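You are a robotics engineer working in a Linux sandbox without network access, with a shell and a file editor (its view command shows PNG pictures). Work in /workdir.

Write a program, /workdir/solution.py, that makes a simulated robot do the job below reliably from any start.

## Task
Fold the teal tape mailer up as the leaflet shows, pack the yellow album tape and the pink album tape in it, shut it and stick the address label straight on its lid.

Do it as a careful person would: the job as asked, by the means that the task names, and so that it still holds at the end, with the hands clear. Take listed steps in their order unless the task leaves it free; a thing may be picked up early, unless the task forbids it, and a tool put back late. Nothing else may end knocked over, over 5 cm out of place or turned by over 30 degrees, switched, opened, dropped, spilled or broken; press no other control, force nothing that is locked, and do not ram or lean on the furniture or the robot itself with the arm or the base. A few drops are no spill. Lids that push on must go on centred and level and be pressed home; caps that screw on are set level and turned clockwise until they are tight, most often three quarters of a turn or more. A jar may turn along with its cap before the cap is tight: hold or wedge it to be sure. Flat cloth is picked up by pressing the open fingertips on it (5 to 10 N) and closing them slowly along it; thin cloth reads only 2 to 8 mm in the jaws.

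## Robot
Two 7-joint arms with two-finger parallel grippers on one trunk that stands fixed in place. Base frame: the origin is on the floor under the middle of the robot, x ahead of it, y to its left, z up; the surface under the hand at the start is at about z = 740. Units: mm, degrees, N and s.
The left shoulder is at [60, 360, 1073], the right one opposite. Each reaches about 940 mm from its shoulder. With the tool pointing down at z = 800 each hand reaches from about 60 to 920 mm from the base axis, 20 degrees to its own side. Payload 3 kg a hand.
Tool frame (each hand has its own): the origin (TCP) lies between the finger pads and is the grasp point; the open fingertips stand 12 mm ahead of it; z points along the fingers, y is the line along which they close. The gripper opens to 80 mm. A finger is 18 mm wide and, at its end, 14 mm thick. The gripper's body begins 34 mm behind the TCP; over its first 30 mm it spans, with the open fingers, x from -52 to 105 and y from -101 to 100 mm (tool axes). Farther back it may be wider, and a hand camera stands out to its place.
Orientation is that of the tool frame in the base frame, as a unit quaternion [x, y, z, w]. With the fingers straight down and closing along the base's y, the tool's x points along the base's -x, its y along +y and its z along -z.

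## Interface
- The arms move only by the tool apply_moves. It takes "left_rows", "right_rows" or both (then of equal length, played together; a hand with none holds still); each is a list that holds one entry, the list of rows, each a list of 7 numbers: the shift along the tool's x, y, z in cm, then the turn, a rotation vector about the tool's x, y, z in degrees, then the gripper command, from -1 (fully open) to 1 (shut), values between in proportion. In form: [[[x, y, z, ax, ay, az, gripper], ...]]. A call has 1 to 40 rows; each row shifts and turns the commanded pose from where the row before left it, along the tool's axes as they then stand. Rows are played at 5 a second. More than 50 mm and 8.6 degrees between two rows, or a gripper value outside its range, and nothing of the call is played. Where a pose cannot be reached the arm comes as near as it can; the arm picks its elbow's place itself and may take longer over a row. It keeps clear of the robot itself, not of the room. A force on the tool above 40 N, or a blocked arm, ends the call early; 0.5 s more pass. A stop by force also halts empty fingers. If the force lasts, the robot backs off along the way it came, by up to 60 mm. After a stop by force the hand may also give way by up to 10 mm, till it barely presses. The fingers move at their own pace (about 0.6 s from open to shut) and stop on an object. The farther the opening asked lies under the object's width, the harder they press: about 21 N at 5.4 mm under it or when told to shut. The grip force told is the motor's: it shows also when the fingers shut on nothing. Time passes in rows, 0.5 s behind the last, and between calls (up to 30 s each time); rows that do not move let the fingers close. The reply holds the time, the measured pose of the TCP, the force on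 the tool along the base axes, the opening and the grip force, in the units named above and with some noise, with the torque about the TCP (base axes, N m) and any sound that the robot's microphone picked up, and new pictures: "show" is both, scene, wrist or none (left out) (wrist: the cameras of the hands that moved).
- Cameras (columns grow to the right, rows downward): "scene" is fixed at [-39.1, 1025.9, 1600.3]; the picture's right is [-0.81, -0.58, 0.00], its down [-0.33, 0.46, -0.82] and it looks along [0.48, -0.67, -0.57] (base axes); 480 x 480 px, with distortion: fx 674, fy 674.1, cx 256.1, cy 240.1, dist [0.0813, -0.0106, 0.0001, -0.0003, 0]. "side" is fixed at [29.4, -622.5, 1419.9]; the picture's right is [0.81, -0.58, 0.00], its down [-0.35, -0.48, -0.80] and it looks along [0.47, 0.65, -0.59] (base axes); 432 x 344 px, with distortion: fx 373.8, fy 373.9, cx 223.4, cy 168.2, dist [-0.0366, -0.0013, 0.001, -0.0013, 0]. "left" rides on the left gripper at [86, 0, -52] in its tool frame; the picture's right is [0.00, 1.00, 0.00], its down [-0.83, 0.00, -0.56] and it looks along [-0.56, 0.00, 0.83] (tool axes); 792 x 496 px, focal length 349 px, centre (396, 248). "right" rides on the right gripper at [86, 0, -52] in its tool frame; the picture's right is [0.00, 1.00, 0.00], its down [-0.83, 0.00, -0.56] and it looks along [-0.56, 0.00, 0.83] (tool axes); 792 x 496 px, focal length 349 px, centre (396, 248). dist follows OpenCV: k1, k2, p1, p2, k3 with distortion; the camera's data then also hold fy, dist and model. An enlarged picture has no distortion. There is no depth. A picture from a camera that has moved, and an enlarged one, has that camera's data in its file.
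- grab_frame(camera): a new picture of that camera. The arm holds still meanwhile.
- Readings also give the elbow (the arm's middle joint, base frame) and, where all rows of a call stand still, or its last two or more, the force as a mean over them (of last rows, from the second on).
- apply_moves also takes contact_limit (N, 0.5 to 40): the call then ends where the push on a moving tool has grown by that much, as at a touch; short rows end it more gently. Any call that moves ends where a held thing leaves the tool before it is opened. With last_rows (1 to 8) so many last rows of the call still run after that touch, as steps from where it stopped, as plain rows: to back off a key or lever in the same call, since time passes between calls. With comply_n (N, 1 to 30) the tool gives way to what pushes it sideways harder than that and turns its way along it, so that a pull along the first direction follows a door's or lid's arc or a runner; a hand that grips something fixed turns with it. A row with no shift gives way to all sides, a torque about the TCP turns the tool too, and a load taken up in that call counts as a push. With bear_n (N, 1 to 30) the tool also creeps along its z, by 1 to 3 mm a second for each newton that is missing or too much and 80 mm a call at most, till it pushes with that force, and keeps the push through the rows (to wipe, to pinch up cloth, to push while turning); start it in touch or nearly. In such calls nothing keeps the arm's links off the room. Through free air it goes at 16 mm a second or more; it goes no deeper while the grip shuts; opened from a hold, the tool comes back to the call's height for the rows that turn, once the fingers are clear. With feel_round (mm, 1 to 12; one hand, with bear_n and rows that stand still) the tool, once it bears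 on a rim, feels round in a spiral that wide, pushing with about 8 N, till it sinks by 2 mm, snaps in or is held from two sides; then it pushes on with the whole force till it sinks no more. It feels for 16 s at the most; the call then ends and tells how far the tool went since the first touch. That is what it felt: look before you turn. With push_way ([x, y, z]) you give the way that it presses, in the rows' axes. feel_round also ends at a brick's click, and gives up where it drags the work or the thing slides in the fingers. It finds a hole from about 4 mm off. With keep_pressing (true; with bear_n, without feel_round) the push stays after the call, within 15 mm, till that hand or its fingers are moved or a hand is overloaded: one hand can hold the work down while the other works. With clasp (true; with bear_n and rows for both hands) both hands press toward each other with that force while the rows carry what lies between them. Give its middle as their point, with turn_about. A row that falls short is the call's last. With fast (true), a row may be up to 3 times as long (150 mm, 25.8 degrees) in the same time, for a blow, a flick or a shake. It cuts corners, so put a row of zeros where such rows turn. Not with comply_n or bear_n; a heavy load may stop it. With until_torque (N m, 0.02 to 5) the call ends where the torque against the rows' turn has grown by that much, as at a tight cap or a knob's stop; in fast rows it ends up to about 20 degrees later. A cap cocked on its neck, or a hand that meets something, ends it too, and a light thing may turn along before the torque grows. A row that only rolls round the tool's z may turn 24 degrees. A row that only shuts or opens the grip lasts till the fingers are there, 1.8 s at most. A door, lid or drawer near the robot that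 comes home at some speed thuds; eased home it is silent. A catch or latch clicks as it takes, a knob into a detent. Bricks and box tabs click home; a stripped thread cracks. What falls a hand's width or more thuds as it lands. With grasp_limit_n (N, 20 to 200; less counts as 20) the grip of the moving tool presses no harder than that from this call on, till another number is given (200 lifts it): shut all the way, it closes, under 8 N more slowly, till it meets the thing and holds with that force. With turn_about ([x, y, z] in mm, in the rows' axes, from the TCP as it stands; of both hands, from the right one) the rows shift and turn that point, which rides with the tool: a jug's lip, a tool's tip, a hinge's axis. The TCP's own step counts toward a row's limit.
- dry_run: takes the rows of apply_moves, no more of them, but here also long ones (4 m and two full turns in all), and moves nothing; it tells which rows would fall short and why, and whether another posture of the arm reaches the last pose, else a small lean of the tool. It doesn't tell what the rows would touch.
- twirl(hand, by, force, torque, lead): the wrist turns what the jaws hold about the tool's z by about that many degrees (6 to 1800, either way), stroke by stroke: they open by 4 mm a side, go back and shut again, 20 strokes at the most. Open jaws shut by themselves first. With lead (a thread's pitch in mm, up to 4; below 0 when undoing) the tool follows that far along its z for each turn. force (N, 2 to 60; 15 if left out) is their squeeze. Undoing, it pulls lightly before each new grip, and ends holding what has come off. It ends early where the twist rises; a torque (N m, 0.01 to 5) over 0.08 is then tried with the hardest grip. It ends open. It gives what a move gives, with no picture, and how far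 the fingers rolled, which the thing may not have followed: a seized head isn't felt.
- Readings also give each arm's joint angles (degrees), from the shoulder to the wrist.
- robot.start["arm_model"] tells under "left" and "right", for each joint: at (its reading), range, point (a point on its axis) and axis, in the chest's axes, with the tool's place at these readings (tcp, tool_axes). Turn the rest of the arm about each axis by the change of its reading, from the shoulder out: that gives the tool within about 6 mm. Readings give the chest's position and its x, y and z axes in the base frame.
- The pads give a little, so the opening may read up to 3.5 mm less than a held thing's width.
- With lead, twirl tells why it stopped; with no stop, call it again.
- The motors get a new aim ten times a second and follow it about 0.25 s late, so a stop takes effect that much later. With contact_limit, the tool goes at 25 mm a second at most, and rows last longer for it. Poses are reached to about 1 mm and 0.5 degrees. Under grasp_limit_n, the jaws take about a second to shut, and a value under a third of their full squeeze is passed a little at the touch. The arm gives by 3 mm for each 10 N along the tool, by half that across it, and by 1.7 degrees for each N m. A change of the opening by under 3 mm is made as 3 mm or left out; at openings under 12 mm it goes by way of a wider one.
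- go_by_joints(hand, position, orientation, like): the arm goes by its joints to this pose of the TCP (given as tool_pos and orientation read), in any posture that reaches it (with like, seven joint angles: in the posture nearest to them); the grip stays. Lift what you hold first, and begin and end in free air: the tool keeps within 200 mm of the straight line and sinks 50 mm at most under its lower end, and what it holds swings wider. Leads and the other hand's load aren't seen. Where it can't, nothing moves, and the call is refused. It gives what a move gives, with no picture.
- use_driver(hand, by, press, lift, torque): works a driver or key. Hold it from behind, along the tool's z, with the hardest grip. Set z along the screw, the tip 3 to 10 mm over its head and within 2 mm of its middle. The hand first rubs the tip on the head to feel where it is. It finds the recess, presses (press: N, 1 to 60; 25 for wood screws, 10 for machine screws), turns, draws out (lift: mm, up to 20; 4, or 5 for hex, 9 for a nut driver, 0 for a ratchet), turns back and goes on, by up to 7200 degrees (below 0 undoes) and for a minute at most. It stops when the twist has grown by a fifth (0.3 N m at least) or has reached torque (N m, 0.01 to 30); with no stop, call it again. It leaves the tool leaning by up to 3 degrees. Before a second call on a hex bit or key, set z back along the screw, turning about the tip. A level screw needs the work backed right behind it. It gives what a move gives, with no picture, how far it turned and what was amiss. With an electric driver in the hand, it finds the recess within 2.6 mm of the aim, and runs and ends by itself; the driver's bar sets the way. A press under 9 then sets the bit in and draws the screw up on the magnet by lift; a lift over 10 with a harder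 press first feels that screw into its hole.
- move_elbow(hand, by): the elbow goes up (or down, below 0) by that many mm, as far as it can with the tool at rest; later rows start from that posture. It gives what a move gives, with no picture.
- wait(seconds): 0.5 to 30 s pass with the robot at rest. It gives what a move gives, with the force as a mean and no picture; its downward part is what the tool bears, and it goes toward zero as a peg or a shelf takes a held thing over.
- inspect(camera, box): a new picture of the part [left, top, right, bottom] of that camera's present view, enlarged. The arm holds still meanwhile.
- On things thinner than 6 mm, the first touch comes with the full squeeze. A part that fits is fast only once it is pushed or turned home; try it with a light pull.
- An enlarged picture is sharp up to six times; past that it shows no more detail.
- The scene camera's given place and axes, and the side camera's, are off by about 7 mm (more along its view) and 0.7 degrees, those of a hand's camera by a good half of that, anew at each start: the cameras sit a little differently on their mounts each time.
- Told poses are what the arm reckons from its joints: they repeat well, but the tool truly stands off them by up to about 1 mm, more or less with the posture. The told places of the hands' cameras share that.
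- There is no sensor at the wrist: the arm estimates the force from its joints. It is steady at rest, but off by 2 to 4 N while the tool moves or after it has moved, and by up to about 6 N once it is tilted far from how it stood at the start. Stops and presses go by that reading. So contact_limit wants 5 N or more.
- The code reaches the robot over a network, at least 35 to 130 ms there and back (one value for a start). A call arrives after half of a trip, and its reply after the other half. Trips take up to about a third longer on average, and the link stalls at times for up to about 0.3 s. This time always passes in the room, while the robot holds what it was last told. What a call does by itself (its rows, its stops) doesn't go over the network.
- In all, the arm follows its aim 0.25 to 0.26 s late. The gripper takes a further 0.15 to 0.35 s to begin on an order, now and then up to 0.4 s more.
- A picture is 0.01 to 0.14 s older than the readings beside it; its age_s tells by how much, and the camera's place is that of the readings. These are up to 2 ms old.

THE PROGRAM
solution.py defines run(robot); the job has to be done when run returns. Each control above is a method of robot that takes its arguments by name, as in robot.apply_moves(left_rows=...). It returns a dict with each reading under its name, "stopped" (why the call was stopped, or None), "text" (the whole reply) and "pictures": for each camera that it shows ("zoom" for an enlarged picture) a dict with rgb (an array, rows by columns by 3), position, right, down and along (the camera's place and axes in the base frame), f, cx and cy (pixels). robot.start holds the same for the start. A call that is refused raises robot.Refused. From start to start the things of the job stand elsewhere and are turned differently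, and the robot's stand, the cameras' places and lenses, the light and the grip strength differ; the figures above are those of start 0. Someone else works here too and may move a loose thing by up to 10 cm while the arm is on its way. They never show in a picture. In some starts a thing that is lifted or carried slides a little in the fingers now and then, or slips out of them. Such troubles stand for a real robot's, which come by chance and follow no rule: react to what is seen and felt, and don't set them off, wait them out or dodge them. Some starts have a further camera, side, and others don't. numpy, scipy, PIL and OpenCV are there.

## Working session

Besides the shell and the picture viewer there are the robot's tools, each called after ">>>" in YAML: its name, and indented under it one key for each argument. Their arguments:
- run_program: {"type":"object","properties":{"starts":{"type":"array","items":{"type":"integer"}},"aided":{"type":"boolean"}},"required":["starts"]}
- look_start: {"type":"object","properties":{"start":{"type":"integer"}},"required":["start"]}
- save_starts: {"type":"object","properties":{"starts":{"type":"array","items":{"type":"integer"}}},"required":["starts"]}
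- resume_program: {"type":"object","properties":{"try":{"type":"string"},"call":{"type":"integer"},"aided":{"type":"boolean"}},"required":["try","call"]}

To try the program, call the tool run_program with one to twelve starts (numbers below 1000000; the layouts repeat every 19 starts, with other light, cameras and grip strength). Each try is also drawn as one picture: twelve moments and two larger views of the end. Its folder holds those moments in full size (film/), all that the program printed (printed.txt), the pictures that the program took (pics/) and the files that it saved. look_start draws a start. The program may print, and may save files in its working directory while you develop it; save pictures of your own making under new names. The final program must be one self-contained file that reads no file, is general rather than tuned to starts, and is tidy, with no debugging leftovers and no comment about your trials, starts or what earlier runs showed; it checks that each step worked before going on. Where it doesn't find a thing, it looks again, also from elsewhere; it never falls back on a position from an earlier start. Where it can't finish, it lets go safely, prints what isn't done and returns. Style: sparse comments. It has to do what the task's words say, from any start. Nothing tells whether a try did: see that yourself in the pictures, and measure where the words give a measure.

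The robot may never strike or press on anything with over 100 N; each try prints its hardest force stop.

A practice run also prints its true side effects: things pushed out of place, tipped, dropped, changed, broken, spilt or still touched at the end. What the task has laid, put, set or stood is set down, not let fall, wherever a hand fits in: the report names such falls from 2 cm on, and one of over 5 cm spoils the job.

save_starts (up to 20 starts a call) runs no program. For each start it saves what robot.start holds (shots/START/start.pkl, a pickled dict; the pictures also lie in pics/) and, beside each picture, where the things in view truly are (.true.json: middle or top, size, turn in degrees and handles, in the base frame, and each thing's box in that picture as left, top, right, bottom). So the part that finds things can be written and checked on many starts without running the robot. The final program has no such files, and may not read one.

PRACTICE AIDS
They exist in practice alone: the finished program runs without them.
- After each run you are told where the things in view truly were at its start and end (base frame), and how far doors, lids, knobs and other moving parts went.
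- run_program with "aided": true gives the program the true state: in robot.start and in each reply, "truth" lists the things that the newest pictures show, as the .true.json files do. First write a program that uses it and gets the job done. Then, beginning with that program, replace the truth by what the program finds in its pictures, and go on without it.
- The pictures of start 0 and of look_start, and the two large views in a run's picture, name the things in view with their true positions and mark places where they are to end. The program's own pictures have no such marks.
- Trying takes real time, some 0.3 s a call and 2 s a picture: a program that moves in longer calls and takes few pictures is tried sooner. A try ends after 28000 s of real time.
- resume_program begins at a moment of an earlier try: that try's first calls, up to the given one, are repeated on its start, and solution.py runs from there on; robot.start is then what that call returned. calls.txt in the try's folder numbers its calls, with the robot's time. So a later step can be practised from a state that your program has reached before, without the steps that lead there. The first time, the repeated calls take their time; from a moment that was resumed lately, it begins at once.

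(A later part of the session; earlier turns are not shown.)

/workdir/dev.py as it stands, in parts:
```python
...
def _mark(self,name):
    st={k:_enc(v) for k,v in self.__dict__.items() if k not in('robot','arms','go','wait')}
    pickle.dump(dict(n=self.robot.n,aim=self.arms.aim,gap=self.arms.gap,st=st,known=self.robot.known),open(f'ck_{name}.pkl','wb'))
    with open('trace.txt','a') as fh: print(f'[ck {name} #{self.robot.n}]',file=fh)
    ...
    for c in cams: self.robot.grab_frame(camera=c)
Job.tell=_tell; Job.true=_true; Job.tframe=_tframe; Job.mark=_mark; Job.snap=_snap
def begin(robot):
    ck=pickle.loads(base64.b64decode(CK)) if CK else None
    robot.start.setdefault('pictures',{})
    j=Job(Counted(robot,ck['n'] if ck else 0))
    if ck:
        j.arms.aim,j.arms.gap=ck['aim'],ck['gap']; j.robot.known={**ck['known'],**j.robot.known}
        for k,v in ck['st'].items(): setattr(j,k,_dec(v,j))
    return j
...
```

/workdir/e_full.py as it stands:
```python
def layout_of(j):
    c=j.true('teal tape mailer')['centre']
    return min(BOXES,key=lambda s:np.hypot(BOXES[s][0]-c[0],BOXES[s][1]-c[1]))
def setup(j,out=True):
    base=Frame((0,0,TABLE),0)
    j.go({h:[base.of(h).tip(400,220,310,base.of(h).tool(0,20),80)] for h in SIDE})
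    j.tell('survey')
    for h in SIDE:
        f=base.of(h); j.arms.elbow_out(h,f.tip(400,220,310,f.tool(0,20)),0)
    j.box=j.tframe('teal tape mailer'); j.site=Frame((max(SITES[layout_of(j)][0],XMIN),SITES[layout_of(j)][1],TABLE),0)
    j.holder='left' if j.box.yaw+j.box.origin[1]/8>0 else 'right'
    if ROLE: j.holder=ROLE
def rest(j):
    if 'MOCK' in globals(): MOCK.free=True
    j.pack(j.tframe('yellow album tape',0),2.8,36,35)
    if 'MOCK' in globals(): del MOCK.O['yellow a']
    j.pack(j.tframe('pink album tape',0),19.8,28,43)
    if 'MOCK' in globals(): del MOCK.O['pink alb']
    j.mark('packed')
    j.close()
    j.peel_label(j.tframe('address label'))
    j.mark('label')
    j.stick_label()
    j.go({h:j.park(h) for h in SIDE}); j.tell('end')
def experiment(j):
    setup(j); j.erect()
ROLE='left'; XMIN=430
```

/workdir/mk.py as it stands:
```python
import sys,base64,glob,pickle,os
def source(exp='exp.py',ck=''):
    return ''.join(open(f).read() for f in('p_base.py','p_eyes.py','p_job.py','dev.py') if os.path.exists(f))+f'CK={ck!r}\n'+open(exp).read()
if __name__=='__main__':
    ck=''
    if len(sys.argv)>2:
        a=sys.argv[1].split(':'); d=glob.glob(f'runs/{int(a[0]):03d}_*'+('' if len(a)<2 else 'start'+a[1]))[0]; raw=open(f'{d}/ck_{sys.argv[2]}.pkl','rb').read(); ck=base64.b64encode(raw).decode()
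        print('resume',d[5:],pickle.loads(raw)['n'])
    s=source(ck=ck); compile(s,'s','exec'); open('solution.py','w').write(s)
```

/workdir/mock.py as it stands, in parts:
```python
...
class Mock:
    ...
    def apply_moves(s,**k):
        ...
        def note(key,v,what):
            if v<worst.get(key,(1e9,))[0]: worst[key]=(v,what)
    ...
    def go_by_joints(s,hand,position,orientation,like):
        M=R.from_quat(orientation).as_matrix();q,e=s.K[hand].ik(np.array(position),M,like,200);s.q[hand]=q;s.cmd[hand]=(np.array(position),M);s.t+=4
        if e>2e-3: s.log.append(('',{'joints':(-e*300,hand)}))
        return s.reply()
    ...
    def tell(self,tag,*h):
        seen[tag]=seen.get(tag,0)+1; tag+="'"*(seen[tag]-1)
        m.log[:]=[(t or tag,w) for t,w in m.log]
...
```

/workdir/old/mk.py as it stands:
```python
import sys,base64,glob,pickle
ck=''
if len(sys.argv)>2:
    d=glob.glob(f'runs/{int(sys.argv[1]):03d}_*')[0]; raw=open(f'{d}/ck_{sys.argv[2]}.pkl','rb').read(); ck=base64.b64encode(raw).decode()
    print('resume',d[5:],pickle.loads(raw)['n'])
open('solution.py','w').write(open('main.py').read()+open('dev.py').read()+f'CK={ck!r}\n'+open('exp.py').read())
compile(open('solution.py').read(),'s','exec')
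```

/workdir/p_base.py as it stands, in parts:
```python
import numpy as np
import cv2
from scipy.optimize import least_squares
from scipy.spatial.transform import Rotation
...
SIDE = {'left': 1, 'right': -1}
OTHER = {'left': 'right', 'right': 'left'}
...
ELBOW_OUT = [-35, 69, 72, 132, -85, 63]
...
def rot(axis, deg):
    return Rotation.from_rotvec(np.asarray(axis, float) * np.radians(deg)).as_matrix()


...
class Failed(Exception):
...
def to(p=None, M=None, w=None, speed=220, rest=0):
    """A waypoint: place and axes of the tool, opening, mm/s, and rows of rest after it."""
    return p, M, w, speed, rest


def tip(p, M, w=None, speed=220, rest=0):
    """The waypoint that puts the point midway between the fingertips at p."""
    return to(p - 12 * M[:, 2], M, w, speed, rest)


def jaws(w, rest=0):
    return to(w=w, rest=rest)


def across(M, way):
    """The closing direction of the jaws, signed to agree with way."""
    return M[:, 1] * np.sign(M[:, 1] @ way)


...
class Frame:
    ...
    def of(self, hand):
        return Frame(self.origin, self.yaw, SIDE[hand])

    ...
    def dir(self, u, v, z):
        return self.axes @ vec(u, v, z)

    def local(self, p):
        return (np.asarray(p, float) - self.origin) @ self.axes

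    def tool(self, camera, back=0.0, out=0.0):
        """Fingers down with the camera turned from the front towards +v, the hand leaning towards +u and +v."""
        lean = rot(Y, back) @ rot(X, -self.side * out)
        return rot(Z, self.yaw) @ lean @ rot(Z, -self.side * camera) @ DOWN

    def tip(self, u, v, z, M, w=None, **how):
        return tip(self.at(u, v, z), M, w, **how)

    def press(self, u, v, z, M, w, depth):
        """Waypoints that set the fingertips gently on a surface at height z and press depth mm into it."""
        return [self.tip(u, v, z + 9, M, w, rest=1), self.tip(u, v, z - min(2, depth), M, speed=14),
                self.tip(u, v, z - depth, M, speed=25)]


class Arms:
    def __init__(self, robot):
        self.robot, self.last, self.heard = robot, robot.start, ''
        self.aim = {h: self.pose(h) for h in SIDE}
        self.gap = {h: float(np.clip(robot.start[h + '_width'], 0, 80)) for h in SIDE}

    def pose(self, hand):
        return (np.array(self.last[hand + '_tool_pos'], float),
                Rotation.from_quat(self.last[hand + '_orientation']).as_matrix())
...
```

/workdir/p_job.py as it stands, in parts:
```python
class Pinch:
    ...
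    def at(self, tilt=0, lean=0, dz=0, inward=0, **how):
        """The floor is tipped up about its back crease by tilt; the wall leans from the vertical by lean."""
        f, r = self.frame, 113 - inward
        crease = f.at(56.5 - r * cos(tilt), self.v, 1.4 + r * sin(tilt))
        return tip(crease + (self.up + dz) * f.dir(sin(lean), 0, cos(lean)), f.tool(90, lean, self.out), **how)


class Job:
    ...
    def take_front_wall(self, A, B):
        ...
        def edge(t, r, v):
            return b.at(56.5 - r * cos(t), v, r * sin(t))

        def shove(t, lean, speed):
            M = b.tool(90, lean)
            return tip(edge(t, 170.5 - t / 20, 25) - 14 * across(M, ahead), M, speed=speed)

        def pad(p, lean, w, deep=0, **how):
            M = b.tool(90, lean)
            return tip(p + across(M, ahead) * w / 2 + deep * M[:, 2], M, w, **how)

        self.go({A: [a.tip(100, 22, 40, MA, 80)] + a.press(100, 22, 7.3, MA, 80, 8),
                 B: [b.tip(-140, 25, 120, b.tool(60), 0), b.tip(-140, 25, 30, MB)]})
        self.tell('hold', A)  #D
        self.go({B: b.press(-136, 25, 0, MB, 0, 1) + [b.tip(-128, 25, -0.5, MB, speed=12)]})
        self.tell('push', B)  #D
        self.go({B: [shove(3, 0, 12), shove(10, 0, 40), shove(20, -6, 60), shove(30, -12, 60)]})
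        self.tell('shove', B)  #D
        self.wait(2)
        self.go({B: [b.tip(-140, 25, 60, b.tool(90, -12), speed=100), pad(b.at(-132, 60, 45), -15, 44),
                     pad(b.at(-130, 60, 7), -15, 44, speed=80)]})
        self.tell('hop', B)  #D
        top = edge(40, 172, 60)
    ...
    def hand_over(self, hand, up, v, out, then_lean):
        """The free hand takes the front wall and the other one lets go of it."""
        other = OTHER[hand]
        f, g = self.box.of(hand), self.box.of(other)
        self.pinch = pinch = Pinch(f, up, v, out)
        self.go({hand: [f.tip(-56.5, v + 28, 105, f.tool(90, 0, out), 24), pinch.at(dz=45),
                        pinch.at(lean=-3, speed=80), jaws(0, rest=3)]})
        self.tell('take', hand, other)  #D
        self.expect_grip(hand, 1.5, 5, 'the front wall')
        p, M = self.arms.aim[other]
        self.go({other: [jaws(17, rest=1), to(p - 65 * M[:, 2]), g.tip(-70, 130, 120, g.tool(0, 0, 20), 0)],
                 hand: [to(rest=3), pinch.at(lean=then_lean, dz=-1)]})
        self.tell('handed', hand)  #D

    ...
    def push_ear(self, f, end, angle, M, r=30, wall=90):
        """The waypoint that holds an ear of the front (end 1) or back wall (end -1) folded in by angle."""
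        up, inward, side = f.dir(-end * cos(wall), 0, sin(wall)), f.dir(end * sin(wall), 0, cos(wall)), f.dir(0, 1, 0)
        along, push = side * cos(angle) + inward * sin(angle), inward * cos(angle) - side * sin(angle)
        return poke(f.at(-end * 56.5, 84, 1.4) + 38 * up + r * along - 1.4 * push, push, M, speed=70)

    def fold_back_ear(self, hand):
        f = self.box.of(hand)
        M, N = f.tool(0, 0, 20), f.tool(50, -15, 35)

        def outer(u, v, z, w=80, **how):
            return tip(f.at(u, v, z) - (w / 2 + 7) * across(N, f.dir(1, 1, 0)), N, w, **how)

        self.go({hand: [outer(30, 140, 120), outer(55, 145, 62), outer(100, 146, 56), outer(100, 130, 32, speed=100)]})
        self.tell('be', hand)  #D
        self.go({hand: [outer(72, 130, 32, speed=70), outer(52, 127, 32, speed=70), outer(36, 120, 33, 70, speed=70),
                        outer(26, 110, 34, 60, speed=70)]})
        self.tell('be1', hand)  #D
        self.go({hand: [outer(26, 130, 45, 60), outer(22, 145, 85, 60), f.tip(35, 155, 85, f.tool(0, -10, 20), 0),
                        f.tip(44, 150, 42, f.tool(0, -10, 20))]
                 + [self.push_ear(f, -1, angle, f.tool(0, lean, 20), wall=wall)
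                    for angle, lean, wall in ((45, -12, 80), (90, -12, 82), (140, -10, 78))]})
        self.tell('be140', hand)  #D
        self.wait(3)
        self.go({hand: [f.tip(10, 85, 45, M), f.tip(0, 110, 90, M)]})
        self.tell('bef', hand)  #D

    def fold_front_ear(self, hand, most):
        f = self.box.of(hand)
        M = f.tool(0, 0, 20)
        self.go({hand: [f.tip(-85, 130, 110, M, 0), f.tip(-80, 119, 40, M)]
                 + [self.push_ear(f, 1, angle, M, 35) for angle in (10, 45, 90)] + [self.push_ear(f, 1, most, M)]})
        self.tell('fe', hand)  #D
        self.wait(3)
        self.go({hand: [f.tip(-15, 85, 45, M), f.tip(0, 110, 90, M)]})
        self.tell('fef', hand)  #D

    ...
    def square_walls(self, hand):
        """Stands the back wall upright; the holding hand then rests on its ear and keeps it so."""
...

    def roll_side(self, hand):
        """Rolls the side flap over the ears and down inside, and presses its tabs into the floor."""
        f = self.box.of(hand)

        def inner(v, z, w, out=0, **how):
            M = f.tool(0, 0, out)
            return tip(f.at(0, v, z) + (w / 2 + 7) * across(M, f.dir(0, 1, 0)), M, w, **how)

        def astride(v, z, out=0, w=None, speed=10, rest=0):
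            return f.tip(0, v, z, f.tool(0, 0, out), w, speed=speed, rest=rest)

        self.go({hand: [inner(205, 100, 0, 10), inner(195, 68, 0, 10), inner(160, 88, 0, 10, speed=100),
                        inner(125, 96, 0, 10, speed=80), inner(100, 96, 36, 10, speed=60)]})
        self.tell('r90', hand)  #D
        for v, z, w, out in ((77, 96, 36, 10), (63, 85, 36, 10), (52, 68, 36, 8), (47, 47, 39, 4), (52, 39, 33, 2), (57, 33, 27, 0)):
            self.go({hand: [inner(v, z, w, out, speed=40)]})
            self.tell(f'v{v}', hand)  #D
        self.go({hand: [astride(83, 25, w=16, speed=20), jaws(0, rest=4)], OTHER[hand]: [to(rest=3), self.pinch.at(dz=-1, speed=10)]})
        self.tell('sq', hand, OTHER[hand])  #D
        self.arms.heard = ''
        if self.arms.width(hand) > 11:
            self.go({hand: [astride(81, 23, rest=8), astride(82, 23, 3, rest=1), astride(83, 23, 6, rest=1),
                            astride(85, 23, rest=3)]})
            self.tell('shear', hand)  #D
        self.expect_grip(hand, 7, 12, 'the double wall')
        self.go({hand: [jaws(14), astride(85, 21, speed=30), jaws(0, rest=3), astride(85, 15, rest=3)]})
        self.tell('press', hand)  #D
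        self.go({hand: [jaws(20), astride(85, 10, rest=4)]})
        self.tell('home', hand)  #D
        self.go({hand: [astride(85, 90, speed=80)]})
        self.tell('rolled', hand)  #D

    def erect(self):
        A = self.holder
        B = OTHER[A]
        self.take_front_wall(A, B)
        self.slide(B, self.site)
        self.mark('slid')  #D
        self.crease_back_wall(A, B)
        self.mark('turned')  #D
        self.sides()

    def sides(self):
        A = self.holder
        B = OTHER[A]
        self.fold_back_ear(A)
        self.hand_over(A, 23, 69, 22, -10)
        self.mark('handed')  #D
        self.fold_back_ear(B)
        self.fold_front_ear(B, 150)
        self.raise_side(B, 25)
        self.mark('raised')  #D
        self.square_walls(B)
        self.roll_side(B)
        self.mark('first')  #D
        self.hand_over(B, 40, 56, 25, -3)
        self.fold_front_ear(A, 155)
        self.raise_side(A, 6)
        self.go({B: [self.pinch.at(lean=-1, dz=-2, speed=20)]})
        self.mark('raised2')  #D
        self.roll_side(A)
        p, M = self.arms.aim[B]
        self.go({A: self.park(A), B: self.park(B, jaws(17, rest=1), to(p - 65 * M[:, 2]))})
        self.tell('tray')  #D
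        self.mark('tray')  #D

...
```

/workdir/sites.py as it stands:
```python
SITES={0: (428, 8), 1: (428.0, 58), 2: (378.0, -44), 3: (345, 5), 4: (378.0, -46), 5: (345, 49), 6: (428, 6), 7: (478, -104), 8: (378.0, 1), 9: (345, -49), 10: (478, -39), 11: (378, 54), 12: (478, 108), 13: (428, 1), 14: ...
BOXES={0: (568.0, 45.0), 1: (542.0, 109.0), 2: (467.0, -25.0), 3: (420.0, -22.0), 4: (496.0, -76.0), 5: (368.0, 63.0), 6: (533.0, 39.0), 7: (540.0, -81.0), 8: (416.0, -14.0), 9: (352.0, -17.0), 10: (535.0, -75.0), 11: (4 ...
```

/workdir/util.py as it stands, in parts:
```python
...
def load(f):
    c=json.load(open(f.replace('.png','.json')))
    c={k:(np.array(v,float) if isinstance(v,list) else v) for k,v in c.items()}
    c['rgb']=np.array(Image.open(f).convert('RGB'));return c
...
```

View /workdir/v/t.png

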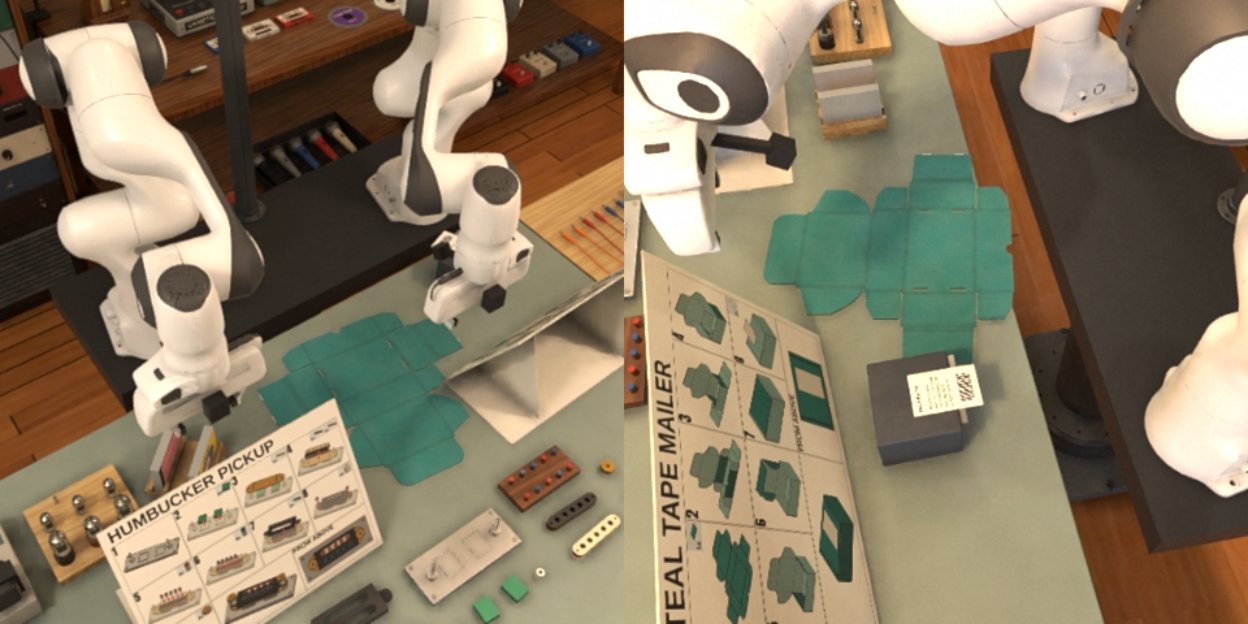

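```bash
cd /workdir && grep -rhi "reach" runs/*/printed.txt | cut -c1-420 | sort | uniq | head -12; python3 - <<'E'
import pickle
L=pickle.load(open('runs/071_start32/log.pkl','rb'))
print(L[35][2]['text'][:1500]); print(L[-1][2].keys())
E
```

```text
FAILED left hand out of reach, approached as far as the arm can: row 1 (row 1: the arm is stretched; short by 11.0 mm and 0.0 degrees)
FAILED right hand out of reach, approached as far as the arm can: row 3 (row 3: the arm would meet the other arm; short by 10.0 mm and 0.0 degrees)
FAILED right hand out of reach, approached as far as the arm can: row 3 (row 3: the arm would meet the other arm; short by 5.0 mm and 0.0 degrees)
left -60 150 -45 None every row is in reach
left -60 70 -15 None every row is in reach
left -60 90 -30 None every row is in reach
left 100 150 -45 None every row is in reach
left 100 90 -30 None every row is in reach
left 20 150 -45 None every row is in reach
left 20 70 -15 None every row is in reach
left 20 90 -30 None every row is in reach
left hand out of reach, approached as far as the arm can: row 5 (row 5: the arm is stretched; short by 13.0 mm and 2.0 degrees)
clock: 113.5
left_tool_pos: [420.5, 74.4, 839.7]
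left_orientation: [0.678, 0.704, -0.195, 0.077]
left_force: [1.0, -0.6, 1.1]
left_moment: [-0.02, -0.01, -0.24]
left_width: 2.9
left_grip_force: 38.0
left_joint angles: [-58.6, 82.2, 77.6, 140.5, -79.9, 55.9, -12.4]
left_elbow: [292.8, 587.0, 1098.0]
right_tool_pos: [387.5, -199.6, 850.2]
right_orientation: [-0.084, 0.985, -0.01, 0.153]
right_force: [-0.2, -0.1, 1.2]
right_moment: [0.0, -0.01, 0.03]
right_width: 0.0
right_grip_force: 29.4
right_joint angles: [-75.5, 25.9, 88.1, 161.1, -93.2, 28.0, 87.4]
right_elbow: [175.1, -474.9, 1356.2]
left joints allow a turn about the tool's z of: [190.0, -210.0]
right joints allow a turn about the tool's z of: [30.0, -290.0]
chest position: [-0.0, 0.2, 1072.9]
chest axes: [[1.0, 0.0, 0.0], [0.0, 1.0, -0.0001], [0.0, 0.0001, 1.0]]
dict_keys(['stopped', 'text', 'clock', 'left_tool_pos', 'left_orientation', 'left_force', 'left_moment', 'left_width', 'left_grip_force', 'left_joint angles', 'left_elbow', 'right_tool_pos', 'right_orientation', 'right_force', 'right_moment', 'right_width', 'right_grip_force', 'right_joint angles', 'right_elbow', "right joints allow a turn about the tool's z of", 'chest position', 'chest axes', 'stops so far', 'stopped in row 17 (right hand)'])
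```

```bash
cd /workdir && grep -rh "stopped in" runs/*/printed.txt | cut -c1-200 | sed 's/[0-9]\+/N/g' | sort | uniq -c | sort -rn | head; python3 - <<'E'
s=open('p_base.py').read()
i=s.index("class Arms:")
s=s[:i]+'''def line(start, way):
    """The poses (place, axes, opening), one for each row, that lead from start through the waypoints."""
    (p, M, gap), poses = start, []
    for q, N, w, speed, rest in way:
        q, N, gap = p if q is None else q, M if N is None else N, gap if w is None else w
        turn = Rotation.from_matrix(M.T @ N).as_rotvec(degrees=True)
        n = max(1, int(np.ceil(max(np.linalg.norm(q - p) * 5 / speed, np.linalg.norm(turn) / 8.4) - 1e-6)))
        poses += [(p + (q - p) * k / n, M @ rot(turn, k / n), gap) for k in range(1, n + 1)]
        poses += poses[-1:] * rest
        p, M = q, N
    return poses


def padded(paths):
    n = max(map(len, paths.values()))
    return {h: path + path[-1:] * (n - len(path)) for h, path in paths.items()}


class Arms:
    """Plays waypoints. goal is where each hand should be, aim where the robot was last told to hold it."""

    def __init__(self, robot):
        self.robot, self.last, self.heard = robot, robot.start, ''
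        self.aim = {h: (*self.pose(h), float(np.clip(self.width(h), 0, 80))) for h in SIDE}
        self.goal = dict(self.aim)

    def pose(self, hand):
        return (np.array(self.last[hand + '_tool_pos'], float),
                Rotation.from_quat(self.last[hand + '_orientation']).as_matrix())

    def fingertips(self, hand):
        p, M = self.pose(hand)
        return p + 12 * M[:, 2]

    def width(self, hand):
        return self.last[hand + '_width']

    def force(self, hand):
        return np.array(self.last.get(hand + '_mean force', self.last[hand + '_force']), float)

    def send(self, paths, **options):
        """One call. Returns the row in which it was stopped, or None."""
        rows = {}
        for h, path in paths.items():
            rows[h + '_rows'] = [[[*map(float, M.T @ (q - p) / 10),
                                   *map(float, Rotation.from_matrix(M.T @ N).as_rotvec(degrees=True)), 1 - gap / 40]
                                  for (p, M, _), (q, N, gap) in zip([self.aim[h]] + path, path)]]
            self.aim[h] = path[-1]
        self.last = self.robot.apply_moves(**rows, **options)
        lines = self.last['text'].split('\\n')
        self.heard += ''.join(t for t in lines if t.startswith('heard'))
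        stop = self.last['stopped']
        for h in SIDE:
            if stop or any(t.startswith(h + ' hand out of reach') for t in lines):
                self.aim[h] = (*self.pose(h), self.aim[h][2])
        if stop:
            return int((re.findall(r'row (\\d+)', stop) or [len(path)])[0])

    def rejoin(self, poses):
        """Brings hands whose aim the robot has reset slowly back to these poses."""
        paths = {h: line(self.aim[h], [to(*pose, speed=30)]) for h, pose in poses.items()}
        self.send({h: path[:40] for h, path in padded(paths).items()})

    def go(self, ways, **options):
        """Plays waypoints for one or both hands. Returns False if a touch ended the move early."""
        paths = padded({h: line(self.goal[h], way) for h, way in ways.items()})
        n, done, stops = len(paths[next(iter(paths))]), 0, 0
        while done < n:
            if any(self.aim[h] is not self.goal[h] for h in SIDE):
                self.rejoin(self.goal)
            part = {h: path[done:done + (2 if stops else 40)] for h, path in paths.items()}
            row = self.send(part, **options)
            played = len(part[next(iter(part))]) if row is None else max(row - 1, 1)
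            self.goal.update({h: path[played - 1] for h, path in part.items()})
            done += played
            if row and 'contact_limit' in options:
                self.goal.update({h: self.aim[h] for h in part})
                return False
            stops += row is not None
            if stops > 2:
                raise Failed(self.last['stopped'])
        return True
'''
open('/tmp/draft.py','w').write(s)
E
```

```text
      9 FAILED stopped in row N (left hand): the force on the tool passed its limit at N N (the readings are from after the stop); the commanded pose is now the measured one
      6 FAILED stopped in row N (right hand): the force on the tool passed its limit at N N (the readings are from after the stop); the commanded pose is now the measured one
      4 FAIL stopped in row N (left hand): the force 
      2 FAILED stopped in row N (right hand): the force on the tool passed its limit at N N (the readings are from after the stop) (hand on the other arm); the commanded pose is now the measured one
      1 press t=N.N L [N.N, N.N, N.N] F[-N.N, N.N, N.N] wN.N R [-N.N, -N.N, N.N] F[N.N, -N.N, N.N] wN.N stopped in row N (left hand): the force on the tool passed its limit at N N (the readings ar
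      1 STOP t=N.N L [N.N, N.N, N.N] F[N.N, -N.N, N.N] wN.N R [-N.N, -N.N, N.N] F[N.N, -N.N, -N.N] wN.N stopped in row N (right hand): the force on the tool passed its limit at N N (the readings are 
      1 STOP t=N.N L [N.N, N.N, N.N] F[-N.N, N.N, N.N] wN.N R [N.N, -N.N, N.N] F[-N.N, -N.N, N.N] wN.N stopped in row N (right hand): the force on the tool passed its limit at N N (the readings are 
      1 STOP t=N.N L [N.N, N.N, N.N] F[-N.N, N.N, N.N] wN.N R [-N.N, -N.N, N.N] F[N.N, N.N, N.N] wN.N stopped in row N (left hand): the force on the tool passed its limit at N N (the readings are fro
      1 STOP stopped in row N (right hand): the force on the tool passed its limit at N N (the readings are from after the stop); the commanded pose is now the measured one
      1 STOP stopped in row N (left hand): the force on the tool passed its limit at N N (the readings are from after the stop); the commanded pose is now the measured one
```

```bash
cd /workdir && python3 - <<'E'
s=open('/tmp/draft.py').read()
i=s.index("    def rejoin(")
s=s[:i]+'''    def go(self, ways, **options):
        """Plays waypoints for one or both hands; after a stop it goes on slowly. False if a touch ended the move."""
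        ways = {**{h: [to()] for h in SIDE if self.aim[h] is not self.goal[h]}, **ways}
        paths = padded({h: line(self.goal[h], way) for h, way in ways.items()})
        goals, stops, slow = {h: path[-1] for h, path in paths.items()}, 0, 0
        while any(paths.values()):
            paths = padded({h: line(self.aim[h], [to(*pose, speed=20 if i < slow else 245) for i, pose in enumerate(path)])
                            for h, path in paths.items()})
            row = self.send({h: path[:40] for h, path in paths.items()}, **options)
            paths = {h: path[40 if row is None else max(row - 2, 0):] for h, path in paths.items()}
            stops, slow = stops + (row is not None), 0 if row is None else 3
            if row and ('contact_limit' in options or stops > 1):
                break
            if row:
                paths = {h: paths.get(h) or [goals.get(h, self.goal[h])] for h in SIDE}
                paths = padded(paths)
        self.goal.update({h: self.aim[h] for h in paths})
        touched = stops > 0 and 'contact_limit' in options
        if not touched and any(np.linalg.norm(self.aim[h][0] - goal[0]) > 20 for h, goal in goals.items()):
            raise Failed(self.last['stopped'] or 'a hand did not get to its place')
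        return not touched

    def wait(self, seconds):
        self.last = self.robot.wait(seconds=seconds)

    def elbow_out(self, hand, waypoint, camera):
        """Goes to a waypoint in the posture that keeps the forearm out of the other arm's way."""
        p, M = waypoint[:2]
        self.last = self.robot.go_by_joints(hand=hand, position=p.tolist(), like=ELBOW_OUT + [93 - camera],
                                            orientation=Rotation.from_matrix(M).as_quat().tolist())
        self.aim[hand] = self.goal[hand] = p, M, self.aim[hand][2]


'''
s=s.replace("import numpy as np\nimport cv2\n","import re\n\nimport cv2\nimport numpy as np\n")
s=s.replace("np.linalg.norm(turn) / 8.4) - 1e-6","np.linalg.norm(turn) / 8.4) - 1e-4")
s=s.replace("""        if stop:
            return int(""","""        self.note(lines, stop)  #D
        if stop:
            return int(""")
open('p_base.py','w').write(s)
j=open('p_job.py').read()
j=j.replace("p, M = self.arms.aim[other]","p, M, _ = self.arms.goal[other]").replace("p, M = self.arms.aim[B]","p, M, _ = self.arms.goal[B]")
open('p_job.py','w').write(j)
d=open('dev.py').read()
d=d.replace("dict(n=self.robot.n,aim=self.arms.aim,gap=self.arms.gap,st=st","dict(n=self.robot.n,aim=self.arms.aim,goal=self.arms.goal,st=st")
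d=d.replace("j.arms.aim,j.arms.gap=ck['aim'],ck['gap']; ","""j.arms.aim={h:(*a,ck['gap'][h]) for h,a in ck['aim'].items()} if 'gap' in ck else ck['aim']
        j.arms.goal=dict(j.arms.aim)
        """)
d=d.replace("Job.tell=_tell;","""def _note(self,lines,stop):
    o=[re.sub(r'out of reach, approached as far as the arm can: ','short ',t)[:170] for t in lines if 'out of reach' in t]+([stop[:90]] if stop else [])
    if o and 'MOCK' not in globals():
        with open('trace.txt','a') as fh: print('  !',self.robot.n,*o,file=fh)
Arms.note=_note
Job.tell=_tell;""")
open('dev.py','w').write(d)
E
cat > e_lock.py <<'E'
def experiment(j):
    hand='right'; f=j.box.of(hand)
    j.square_walls(hand)
    def inner(v, z, w, out=0, **how):
        M = f.tool(0, 0, out)
        return tip(f.at(0, v, z) + (w / 2 + 7) * across(M, f.dir(0, 1, 0)), M, w, **how)
    j.go({hand: [inner(205, 100, 0, 10), inner(195, 68, 0, 10), inner(160, 88, 0, 10, speed=100),
                        inner(125, 96, 0, 10, speed=80), inner(100, 96, 36, 10, speed=60)]+[inner(v,z,w,out,speed=40,rest=2) for v, z, w, out in ((77, 96, 36, 10), (63, 85, 36, 10), (52, 68, 36, 8), (47, 47, 39, 4), (52, 39, 33, 2), (57, 33, 27, 0))]})
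    j.tell('hooked',hand); j.mark('hooked')
    def astride(v, z, out=0, w=None, speed=10, rest=0):
        return f.tip(0, v, z, f.tool(0, 0, out), w, speed=speed, rest=rest)
    def st(tag,*way,**o):
        j.go({hand:list(way),**o}); j.tell(tag,hand)
    st('low',astride(83,25,w=16,speed=20),astride(84,20,rest=1))
    st('sq',jaws(0,rest=4),left=[to(rest=3), j.pinch.at(dz=-1, speed=10)])
    for z in(16,13,11): st(f'z{z}',astride(85,z,rest=2))
    st('rel',astride(87,11,w=13,rest=3))
    st('sq',astride(85,12,w=0,rest=4))
    st('rel',astride(87,11,w=13,rest=3))
    st('sq',astride(85,12,w=0,rest=4))
    st('up',jaws(20),astride(85,90,speed=80))
E
cp e_lock.py exp.py && python3 mk.py 71:32 raised
```

```text
resume 071_start32 40
```

>>> resume_program:
  try: "071_start32"
  call: 40
  aided: true

```text
start 32: the program ran to its end; ended at 165 s after 16 calls; force stops 3, the hardest at 57 N; side effects: tape mailer front is still touched; picture: runs/072_start32/film.png
truly, at the start (base frame, mm): teal tape mailer middle [436.0, 10.0, 741.0], turned -91.0 degrees; yellow album tape middle [579.0, -417.0, 783.0], turned 18.0 degrees; teal tape mailer inside top [440.0, 10.0, 743.0], turned -91.0 degrees; pink album tape middle [557.0, -350.0, 783.0], turned 18.0 degrees; address label middle [460.0, 348.0, 815.0], turned -95.0 degrees; tape holder middle [568.0, -384.0, 751.0], turned 18.0 degrees; preamp tube middle [520.0, -507.0, 780.0], turned -90.0 degrees; power tube middle [585.0, -507.0, 794.0], turned -90.0 degrees; preamp tube middle [520.0, -565.0, 780.0], turned -90.0 degrees; rectifier tube middle [585.0, -565.0, 788.0], turned -90.0 degrees; teal tape mailer right inner wall middle [433.0, -176.0, 741.0], turned to 0.0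 degrees (shut 90.0, open 0.0); tube block middle [540.0, -565.0, 750.0], turned -90.0 degrees; teal tape mailer left back ear middle [523.0, 118.0, 741.0], turned to 0.0 degrees (shut 90.0, open 0.0); teal tape mailer left wall top middle [438.0, 162.0, 741.0], turned to 0.0 degrees (shut 90.0, open 0.0); teal tape mailer left inner wall middle [439.0, 196.0, 741.0], turned to 0.0 degrees (shut 90.0, open 0.0); teal tape mailer left outer wall middle [438.0, 129.0, 741.0], turned to -0.0 degrees (shut 90.0, open 0.0)
truly, at the end (base frame, mm): teal tape mailer middle [453.0, 1.0, 742.0], turned -89.0 degrees; yellow album tape middle [579.0, -417.0, 783.0], turned 18.0 degrees; teal tape mailer inside top [457.0, 1.0, 743.0], turned -89.0 degrees; pink album tape middle [557.0, -350.0, 783.0], turned 18.0 degrees; address label middle [460.0, 348.0, 815.0], turned -95.0 degrees; teal tape mailer left front ear middle [394.0, 110.0, 771.0], turned to -1.4 degrees (shut 90.0, open 0.0); teal tape mailer right wall top middle [454.0, -84.0, 803.0], turned to 89.6 degrees (shut 90.0, open 0.0); teal tape mailer right inner wall middle [454.0, -80.0, 773.0], turned to 89.7 degrees (shut 90.0, open 0.0); teal tape mailer right outer wall middle [454.0, -87.0, 772.0], turned to 89.5 degrees (shut 90.0, open 0.0); teal tape mailer right lid wing middle [517.0, -98.0, 858.0], turned to 6.9 degrees (shut 90.0, open 0.0); teal tape mailer front wall middle [396.0, 1.0, 772.0], turned to 89.4 degrees (shut 90.0, open 0.0); teal tape mailer right front ear middle [422.0, -84.0, 771.0], turned to 89.5 degrees (shut 90.0, open 0.0); teal tape mailer right back ear middle [486.0, -84.0, 772.0], turned to 89.5 degrees (shut 90.0, open 0.0); teal tape mailer left outer wall middle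 [452.0, 120.0, 742.0], turned to 0.7 degrees (shut 90.0, open 0.0); teal tape mailer left back ear middle [486.0, 94.0, 772.0], turned to 72.1 degrees (shut 90.0, open 0.0); teal tape mailer left wall top middle [451.0, 154.0, 742.0], turned to 0.3 degrees (shut 90.0, open 0.0)
truly, parts that move: teal tape mailer right inner wall turns from 90 (shut) to 0 (open) degrees: 0 at the start, 0 to 102.6 on the way, 89.7 at the end; teal tape mailer left back ear turns from 90 (shut) to 0 (open) degrees: 0 at the start, 0 to 127.8 on the way, 72.1 at the end; teal tape mailer left wall top turns from 90 (shut) to 0 (open) degrees: 0 at the start, 0 to 0.3 on the way, 0.3 at the end; teal tape mailer left inner wall turns from 90 (shut) to 0 (open) degrees: 0 at the start, 0 to 0 on the way, -0 at the end; teal tape mailer left outer wall turns from 90 (shut) to 0 (open) degrees: -0 at the start, -0.2 to 2.6 on the way, 0.7 at the end; teal tape mailer right wall top turns from 90 (shut) to 0 (open) degrees: 0 at the start, 0 to 98.6 on the way, 89.6 at the end; teal tape mailer left front ear turns from 90 (shut) to 0 (open) degrees: -0 at the start, -1.5 to -0 on the way, -1.4 at the end; teal tape mailer right outer wall turns from 90 (shut) to 0 (open) degrees: -0 at the start, -1.9 to 98.9 on the way, 89.5 at the end
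```

```bash
cd /workdir && cut -c1-170 runs/072_*/trace.txt
```

```text
u97 #41 t130 R(42,-32,200.8) F(1,-0,1) w0.0 L(-59,69,23.0) F(0,0,1) w2.9 box(1,-2,2) y0 t0 bw=92 fw=82 lbe=72 lfe=-2 lid=7
lean7 #42 t132 L(-54,68,25.7) F(-3,2,4) w2.9 box(1,-2,3) y0 t2 bw=91 fw=92 lbe=72 lfe=-2 lid=10 llw=-8 tuck=6
square #43 t135 L(-53,68,26.3) F(-0,1,7) w2.9 box(2,-2,4) y0 t2 bw=92 fw=92 lbe=72 lfe=-2
  ! 44 stopped in row 12 (right hand): the force on the tool passed its limit at 57 N (the readin
hooked #45 t145 R(-1,-79,33.6) F(-0,1,3) w27.3 box(4,-1,5) y1 t3 bw=86 fw=91 lbe=77 rbe=90 rfe=90 riw=55 row=90 rwt=99
[ck hooked #45]
low #46 t147 R(-1,-81,28.7) F(-7,5,24) w20.6 box(4,-1,4) y1 t2 bw=86 lbe=77 riw=68 rwt=94
sq #47 t149 R(-1,-82,26.0) F(-7,4,17) w18.3 box(4,-2,2) y1 t0 bw=84 lbe=72 riw=81 rwt=84
z16 #48 t150 R(-1,-82,26.0) F(-7,4,28) w18.0 box(4,-2,1) y1 t0 bw=84 lbe=72 riw=83 rwt=83
z13 #49 t152 R(-1,-82,26.0) F(-8,2,37) w18.0 box(4,-2,1) y1 t0 bw=84 lbe=72 riw=84 rwt=82
  ! 50 stopped in row 2 (right hand): the force on the tool passed its limit at 44 N (the reading
  ! 51 stopped in row 5 (right hand): the force on the tool passed its limit at 46 N (the reading
z11 #51 t154 R(-1,-84,25.8) F(-2,-1,6) w9.3 box(4,1,2) y1 t0 bw=83 lbe=72 riw=103 rwt=78
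rel #52 t157 R(0,-85,17.8) F(-6,1,24) w13.3 box(3,0,2) y1 t0 bw=84 lbe=72 riw=91 rwt=88 heard: click, click
sq #53 t159 R(1,-85,17.6) F(-6,-3,21) w9.3 box(3,0,2) y1 t0 bw=86 lbe=72 rwt=90
rel #54 t160 R(1,-85,17.6) F(-6,0,22) w13.3 box(3,0,2) y1 t0 bw=88 lbe=72
sq #55 t162 R(1,-84,17.6) F(-6,-3,19) w9.3 box(3,0,2) y1 t0 bw=88 lbe=72
up #56 t165 R(1,-85,88.8) F(0,-1,0) w20.3 box(3,0,2) y1 t0 lbe=72 rlw=7
```

```bash
cd /workdir && sed -i 's/inner(100, 96, 36, 10, speed=60)\]/inner(100, 96, 36, 10, speed=60,rest=3)]/; s/for z in(16,13,11)/for z in(17,14)/; s/astride(87,11,w=13,rest=3)/astride(87,13,w=13,rest=3)/; s/astride(85,12,w=0/astride(85,13,w=0/' e_lock.py && cp e_lock.py exp.py && python3 mk.py 71:32 raised
```

```text
resume 071_start32 40
```

>>> resume_program:
  try: "071_start32"
  call: 40
  aided: true

```text
start 32: the program ran to its end; ended at 162 s after 14 calls; force stops 1, the hardest at 47 N; side effects: tape mailer front is still touched; picture: runs/073_start32/film.png
truly, at the start (base frame, mm): teal tape mailer middle [436.0, 10.0, 741.0], turned -91.0 degrees; yellow album tape middle [579.0, -417.0, 783.0], turned 18.0 degrees; teal tape mailer inside top [440.0, 10.0, 743.0], turned -91.0 degrees; pink album tape middle [557.0, -350.0, 783.0], turned 18.0 degrees; address label middle [460.0, 348.0, 815.0], turned -95.0 degrees; tape holder middle [568.0, -384.0, 751.0], turned 18.0 degrees; preamp tube middle [520.0, -507.0, 780.0], turned -90.0 degrees; power tube middle [585.0, -507.0, 794.0], turned -90.0 degrees; preamp tube middle [520.0, -565.0, 780.0], turned -90.0 degrees; rectifier tube middle [585.0, -565.0, 788.0], turned -90.0 degrees; teal tape mailer right inner wall middle [433.0, -176.0, 741.0],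 turned to 0.0 degrees (shut 90.0, open 0.0); tube block middle [540.0, -565.0, 750.0], turned -90.0 degrees; teal tape mailer left back ear middle [523.0, 118.0, 741.0], turned to 0.0 degrees (shut 90.0, open 0.0); teal tape mailer left wall top middle [438.0, 162.0, 741.0], turned to 0.0 degrees (shut 90.0, open 0.0); teal tape mailer left inner wall middle [439.0, 196.0, 741.0], turned to 0.0 degrees (shut 90.0, open 0.0); teal tape mailer left outer wall middle [438.0, 129.0, 741.0], turned to -0.0 degrees (shut 90.0, open 0.0)
truly, at the end (base frame, mm): teal tape mailer middle [450.0, -1.0, 742.0], turned -90.0 degrees; yellow album tape middle [579.0, -417.0, 783.0], turned 18.0 degrees; teal tape mailer inside top [454.0, -1.0, 743.0], turned -90.0 degrees; pink album tape middle [557.0, -350.0, 783.0], turned 18.0 degrees; teal tape mailer left front ear middle [393.0, 109.0, 771.0], turned to -1.4 degrees (shut 90.0, open 0.0); teal tape mailer right wall top middle [450.0, -87.0, 803.0], turned to 89.5 degrees (shut 90.0, open 0.0); teal tape mailer right lid wing middle [512.0, -101.0, 858.0], turned to 3.5 degrees (shut 90.0, open 0.0); teal tape mailer right inner wall middle [450.0, -83.0, 773.0], turned to 89.8 degrees (shut 90.0, open 0.0); teal tape mailer right outer wall middle [450.0, -90.0, 773.0], turned to 89.5 degrees (shut 90.0, open 0.0); teal tape mailer front wall middle [393.0, -1.0, 772.0], turned to 89.9 degrees (shut 90.0, open 0.0); teal tape mailer right front ear middle [418.0, -86.0, 771.0], turned to 89.5 degrees (shut 90.0, open 0.0); teal tape mailer right back ear middle [482.0, -87.0, 772.0], turned to 89.5 degrees (shut 90.0, open 0.0); teal tape mailer left outer wall middle [450.0, 118.0, 742.0], turned to 0.6 degrees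 (shut 90.0, open 0.0); teal tape mailer left back ear middle [484.0, 91.0, 772.0], turned to 72.1 degrees (shut 90.0, open 0.0); teal tape mailer left wall top middle [450.0, 152.0, 743.0], turned to 0.0 degrees (shut 90.0, open 0.0); teal tape mailer lid middle [513.0, -2.0, 857.0], turned to -2.2 degrees (shut 90.0, open 0.0)
truly, parts that move: teal tape mailer right inner wall turns from 90 (shut) to 0 (open) degrees: 0 at the start, 0 to 105.9 on the way, 89.8 at the end; teal tape mailer left back ear turns from 90 (shut) to 0 (open) degrees: 0 at the start, 0 to 77.5 on the way, 72.1 at the end; teal tape mailer left wall top turns from 90 (shut) to 0 (open) degrees: 0 at the start, 0 to 0 on the way, 0 at the end; teal tape mailer left inner wall turns from 90 (shut) to 0 (open) degrees: 0 at the start, 0 to 0 on the way, -0 at the end; teal tape mailer left outer wall turns from 90 (shut) to 0 (open) degrees: -0 at the start, -0 to 2.6 on the way, 0.6 at the end; teal tape mailer left front ear turns from 90 (shut) to 0 (open) degrees: -1.5 at the start, -1.5 to -1.4 on the way, -1.4 at the end; teal tape mailer front wall turns from 90 (shut) to 0 (open) degrees: 80.5 at the start, 80.5 to 92.4 on the way, 89.9 at the end; teal tape mailer right wall top turns from 90 (shut) to 0 (open) degrees: 1.4 at the start, 1.4 to 90.7 on the way, 89.5 at the end
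```

```bash
cd /workdir && cut -c1-170 runs/073_*/trace.txt | tail -n +4
```

```text
  ! 44 stopped in row 12 (right hand): the force on the tool passed its limit at 47 N (the readin
hooked #45 t145 R(-1,-79,33.5) F(-1,0,3) w26.1 box(5,-1,4) y1 t3 bw=88 fw=91 lbe=77 rbe=89 rfe=90 riw=67 rlw=4 row=89 rwt=87
[ck hooked #45]
low #46 t147 R(-2,-82,26.3) F(-5,2,20) w20.3 box(4,-2,3) y1 t2 bw=88 lbe=77 riw=75 rlw=4 rwt=89
sq #47 t150 R(-2,-85,23.6) F(-6,-2,14) w9.3 box(4,0,2) y1 t0 bw=85 lbe=72 riw=106 rlw=4 rwt=74
z17 #48 t151 R(-2,-85,23.6) F(-5,-2,22) w9.3 box(4,0,2) y1 t0 bw=85 lbe=72 riw=106 rlw=4 rwt=74
z14 #49 t152 R(-2,-85,23.6) F(-7,-4,31) w9.3 box(4,0,1) y1 t0 bw=85 lbe=72 riw=105 rlw=4 rwt=75
rel #50 t154 R(-1,-86,17.7) F(-4,0,16) w13.3 box(2,-1,2) y1 t0 bw=88 lbe=72 riw=90 rlw=4 rwt=89 heard: click, click
sq #51 t155 R(-1,-86,17.6) F(-5,-5,19) w9.3 box(2,-1,2) y1 t0 bw=88 lbe=72 rlw=4
rel #52 t157 R(-1,-86,17.6) F(-4,-1,17) w13.3 box(2,-1,2) y1 t0 bw=88 lbe=72 rlw=4
sq #53 t158 R(-1,-86,17.6) F(-5,-5,18) w9.3 box(2,-1,2) y1 t0 bw=88 lbe=72 rlw=4
up #54 t162 R(-1,-85,89.5) F(-1,-1,0) w20.3 box(0,-2,2) y0 t0 lbe=72 lid=-2 rlw=4
```

```bash
cd /workdir && python3 - <<'E'
j=open('p_job.py').read()
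a=j.index("    def roll_side(");b=j.index("    def erect(")
j=j[:a]+'''    def roll_side(self, hand):
        """Rolls the side flap up, over the ears and down inside."""
        f = self.box.of(hand)

        def inner(v, z, w, out=10, **how):
            M = f.tool(0, 0, out)
            return tip(f.at(0, v, z) + (w / 2 + 7) * across(M, f.dir(0, 1, 0)), M, w, **how)

        self.go({hand: [inner(200, 110, 0, 0), inner(192, 76, 0, 0), inner(169, 88, 0, 5, speed=80), inner(150, 101, 14, speed=60),
                        inner(132, 109, 25, speed=60), inner(114, 113, 36, speed=50, rest=1), inner(98, 114, 36, speed=40)]})
        self.tell('r90', hand)  #D
        self.go({hand: [inner(*c, speed=35, rest=1) for c in ((86, 108, 36), (77, 96, 36), (63, 85, 36), (52, 68, 36, 8),
                                                              (47, 47, 39, 4), (52, 39, 33, 2), (57, 33, 27, 0))]})
        self.tell('hooked', hand)  #D
        self.lock_side(hand)

    def lock_side(self, hand):
        """Squeezes the double wall, loads it and eases the jaws, so that the palm drives the tabs into their slots."""
        f = self.box.of(hand)

        def astride(v, z, out=0, w=None, speed=10, rest=0):
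            return f.tip(0, v, z, f.tool(0, 0, out), w, speed=speed, rest=rest)

        self.arms.heard = ''
        self.go({hand: [astride(83, 25, w=16, speed=20), astride(84, 22, rest=1), jaws(0, rest=4)],
                 OTHER[hand]: [to(rest=3), self.pinch.at(dz=-1, speed=10)]})
        for _ in range(5):
            self.tell('sq', hand)  #D
            height = f.local(self.arms.fingertips(hand))[2]
            if self.arms.width(hand) > 11 and 'MOCK' not in globals():
                self.go({hand: [astride(81, height, rest=5), astride(82, height, 3, rest=1), astride(83, height, 6, rest=1),
                                astride(85, height, rest=3)]})
                continue
            self.go({hand: [astride(85, height - 8, rest=1), astride(87, 13, w=13, rest=3)]})
            self.tell('rel', hand)  #D
            if self.arms.heard.count('click') >= 2 or 'MOCK' in globals():
                self.go({hand: [astride(85, 15, w=20), astride(85, 90, speed=80)]})
                return
            self.go({hand: [astride(86, 22, speed=20), astride(84, 22, w=0, rest=4)]})
        raise Failed(f'the tabs of the {hand} wall are not home')

'''+j[b:]
j=j.replace("""b.press(-136, 25, 0, MB, 0, 1) + [b.tip(-128, 25, -0.5, MB, speed=12)]""","""b.press(-137, 25, 0, MB, 0, 1) + [b.tip(-125, 25, -0.3, MB, speed=12)]""")
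j=j.replace("edge(t, 170.5 - t / 20, 25)","edge(t, 167.5 + t / 20, 25)")
j=j.replace("""f.tip(35, 155, 85, f.tool(0, -10, 20), 0),
                        f.tip(44, 150, 42, f.tool(0, -10, 20))]
                 + [self.push_ear(f, -1, angle, f.tool(0, lean, 20), wall=wall)
                    for angle, lean, wall in ((45, -12, 80), (90, -12, 82), (140, -10, 78))]})""","""f.tip(35, 155, 85, f.tool(0, -10), 0),
                        f.tip(44, 150, 44, f.tool(0, -10), speed=120)]
                 + [self.push_ear(f, -1, angle, f.tool(0, lean, out), wall=wall)
                    for angle, lean, out, wall in ((45, -12, 4, 80), (90, -12, 14, 82), (140, -10, 20, 78))]})""")
j=j.replace("""        self.go({hand: [f.tip(-85, 130, 110, M, 0), f.tip(-80, 119, 40, M)]
                 + [self.push_ear(f, 1, angle, M, 35) for angle in (10, 45, 90)] + [self.push_ear(f, 1, most, M)]})""","""        self.go({hand: [f.tip(-85, 130, 110, f.tool(0, 0, 8), 0), f.tip(-80, 119, 42, f.tool(0, 0, 8), speed=120)]
                 + [self.push_ear(f, 1, angle, f.tool(0, 0, out), 35) for angle, out in ((10, 8), (45, 12), (90, 20))]
                 + [self.push_ear(f, 1, most, M)]})""")
j=j.replace("""        self.go({hand: [f.tip(-15, 85, 45, M), f.tip(0, 110, 90, M)]})""","""        self.go({hand: [f.tip(-15, 85, 45, M, speed=120), f.tip(0, 110, 90, M)]})""")
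j=j.replace("""        self.go({hand: [f.tip(10, 85, 45, M), f.tip(0, 110, 90, M)]})""","""        self.go({hand: [f.tip(10, 85, 45, M, speed=120), f.tip(0, 110, 90, M)]})""")
open('p_job.py','w').write(j)
s=open('p_base.py').read()
s=s.replace("""        return [self.tip(u, v, z + 9, M, w, rest=1), self.tip(u, v, z - min(2, depth), M, speed=14),
                self.tip(u, v, z - depth, M, speed=25)]""","""        p, give = self.at(u, v, z), Z + M[2, 2] * M[:, 2]
        return [tip(p + 9 * Z, M, w, rest=1), tip(p - min(2, depth) * Z, M, speed=14), tip(p - depth * give / give[2], M, speed=25)]""")
open('p_base.py','w').write(s)
E
cat sites.py e_full.py > exp.py; SET="ROLE='right'" LIM=4 python3 mock.py exp.py | cut -c1-230
```

```text
hold | reachR  [0:-22 12:-22]; R:pickup l6 [2 3 4 6 14 17]; R:pickup l5 [15 16]
slid | reachR  [0:-22 12:-21]; R:pickup body [0 16]; R:pickup l6 [2 3 4 6 14 17]
off | R:pickup l6 [9x 0]; reachR  [12:-45]; R:pickup body [12:4]; R:pickup l5 [16:3]
tilt | nearL  [1:-5 5:-2 11:-4 16:-3 17:-4]
l100 | nearL  [1:-18 5:-14 11:-17 16:-16 17:-17]
lid | R:pickup l6 [2 6:3 8 11 13]; R:pickup body [3 4 5 9 15 16 17]; reachR  [12:-40]; R:pickup l5 [14]
tilt' | nearR  [2:1 4:-0 9:-2 14:-16 15:-18]; reachR  [12:-18]; R j5 [12]; L j6 [18]; reachL  [18:-32]
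l100' | nearR  [2:-12 4:-13 9:-14 14:-30 15:-32]; R j7 [12:0]; reachR  [12:-13]; R j4 [14:4 15:3]; R:pinkalb body [16:3]
scoop | nearL  [5:0]
pinch | nearL  [5:0]
tray | L j6 [8:3]; reachL  [8:-16]; reachR  [12:-122]; R j5 [12]
u97 | arms cam-l5p [12]
lean7 | R j6 [12]; arms body-l5p [12]
square | arms body-l6 [12]
sq | R j6 [12]
fe' | R j6 [12]; reachR  [12:-18]
fef' | R j6 [12]; reachR  [12:-7]
flat' | R j6 [12]; reachR  [12:-33]; nearR  [14:1 15:1]
r90' | reachR  [12:-64]; R j5 [12]
hooked' | reachR  [12:-79]; R j5 [12]
sq' | reachR  [12:-77]; R j5 [12]
rel' | reachR  [12:-71]; R j5 [12]
T138 | L:mailer cam [15]
be | R:picksup body [15]
be1 | R:picksup body [15:3]
be' | L:mailer body [15]; L:mailsup body [15]
be1' | L:mailer body [15]
```

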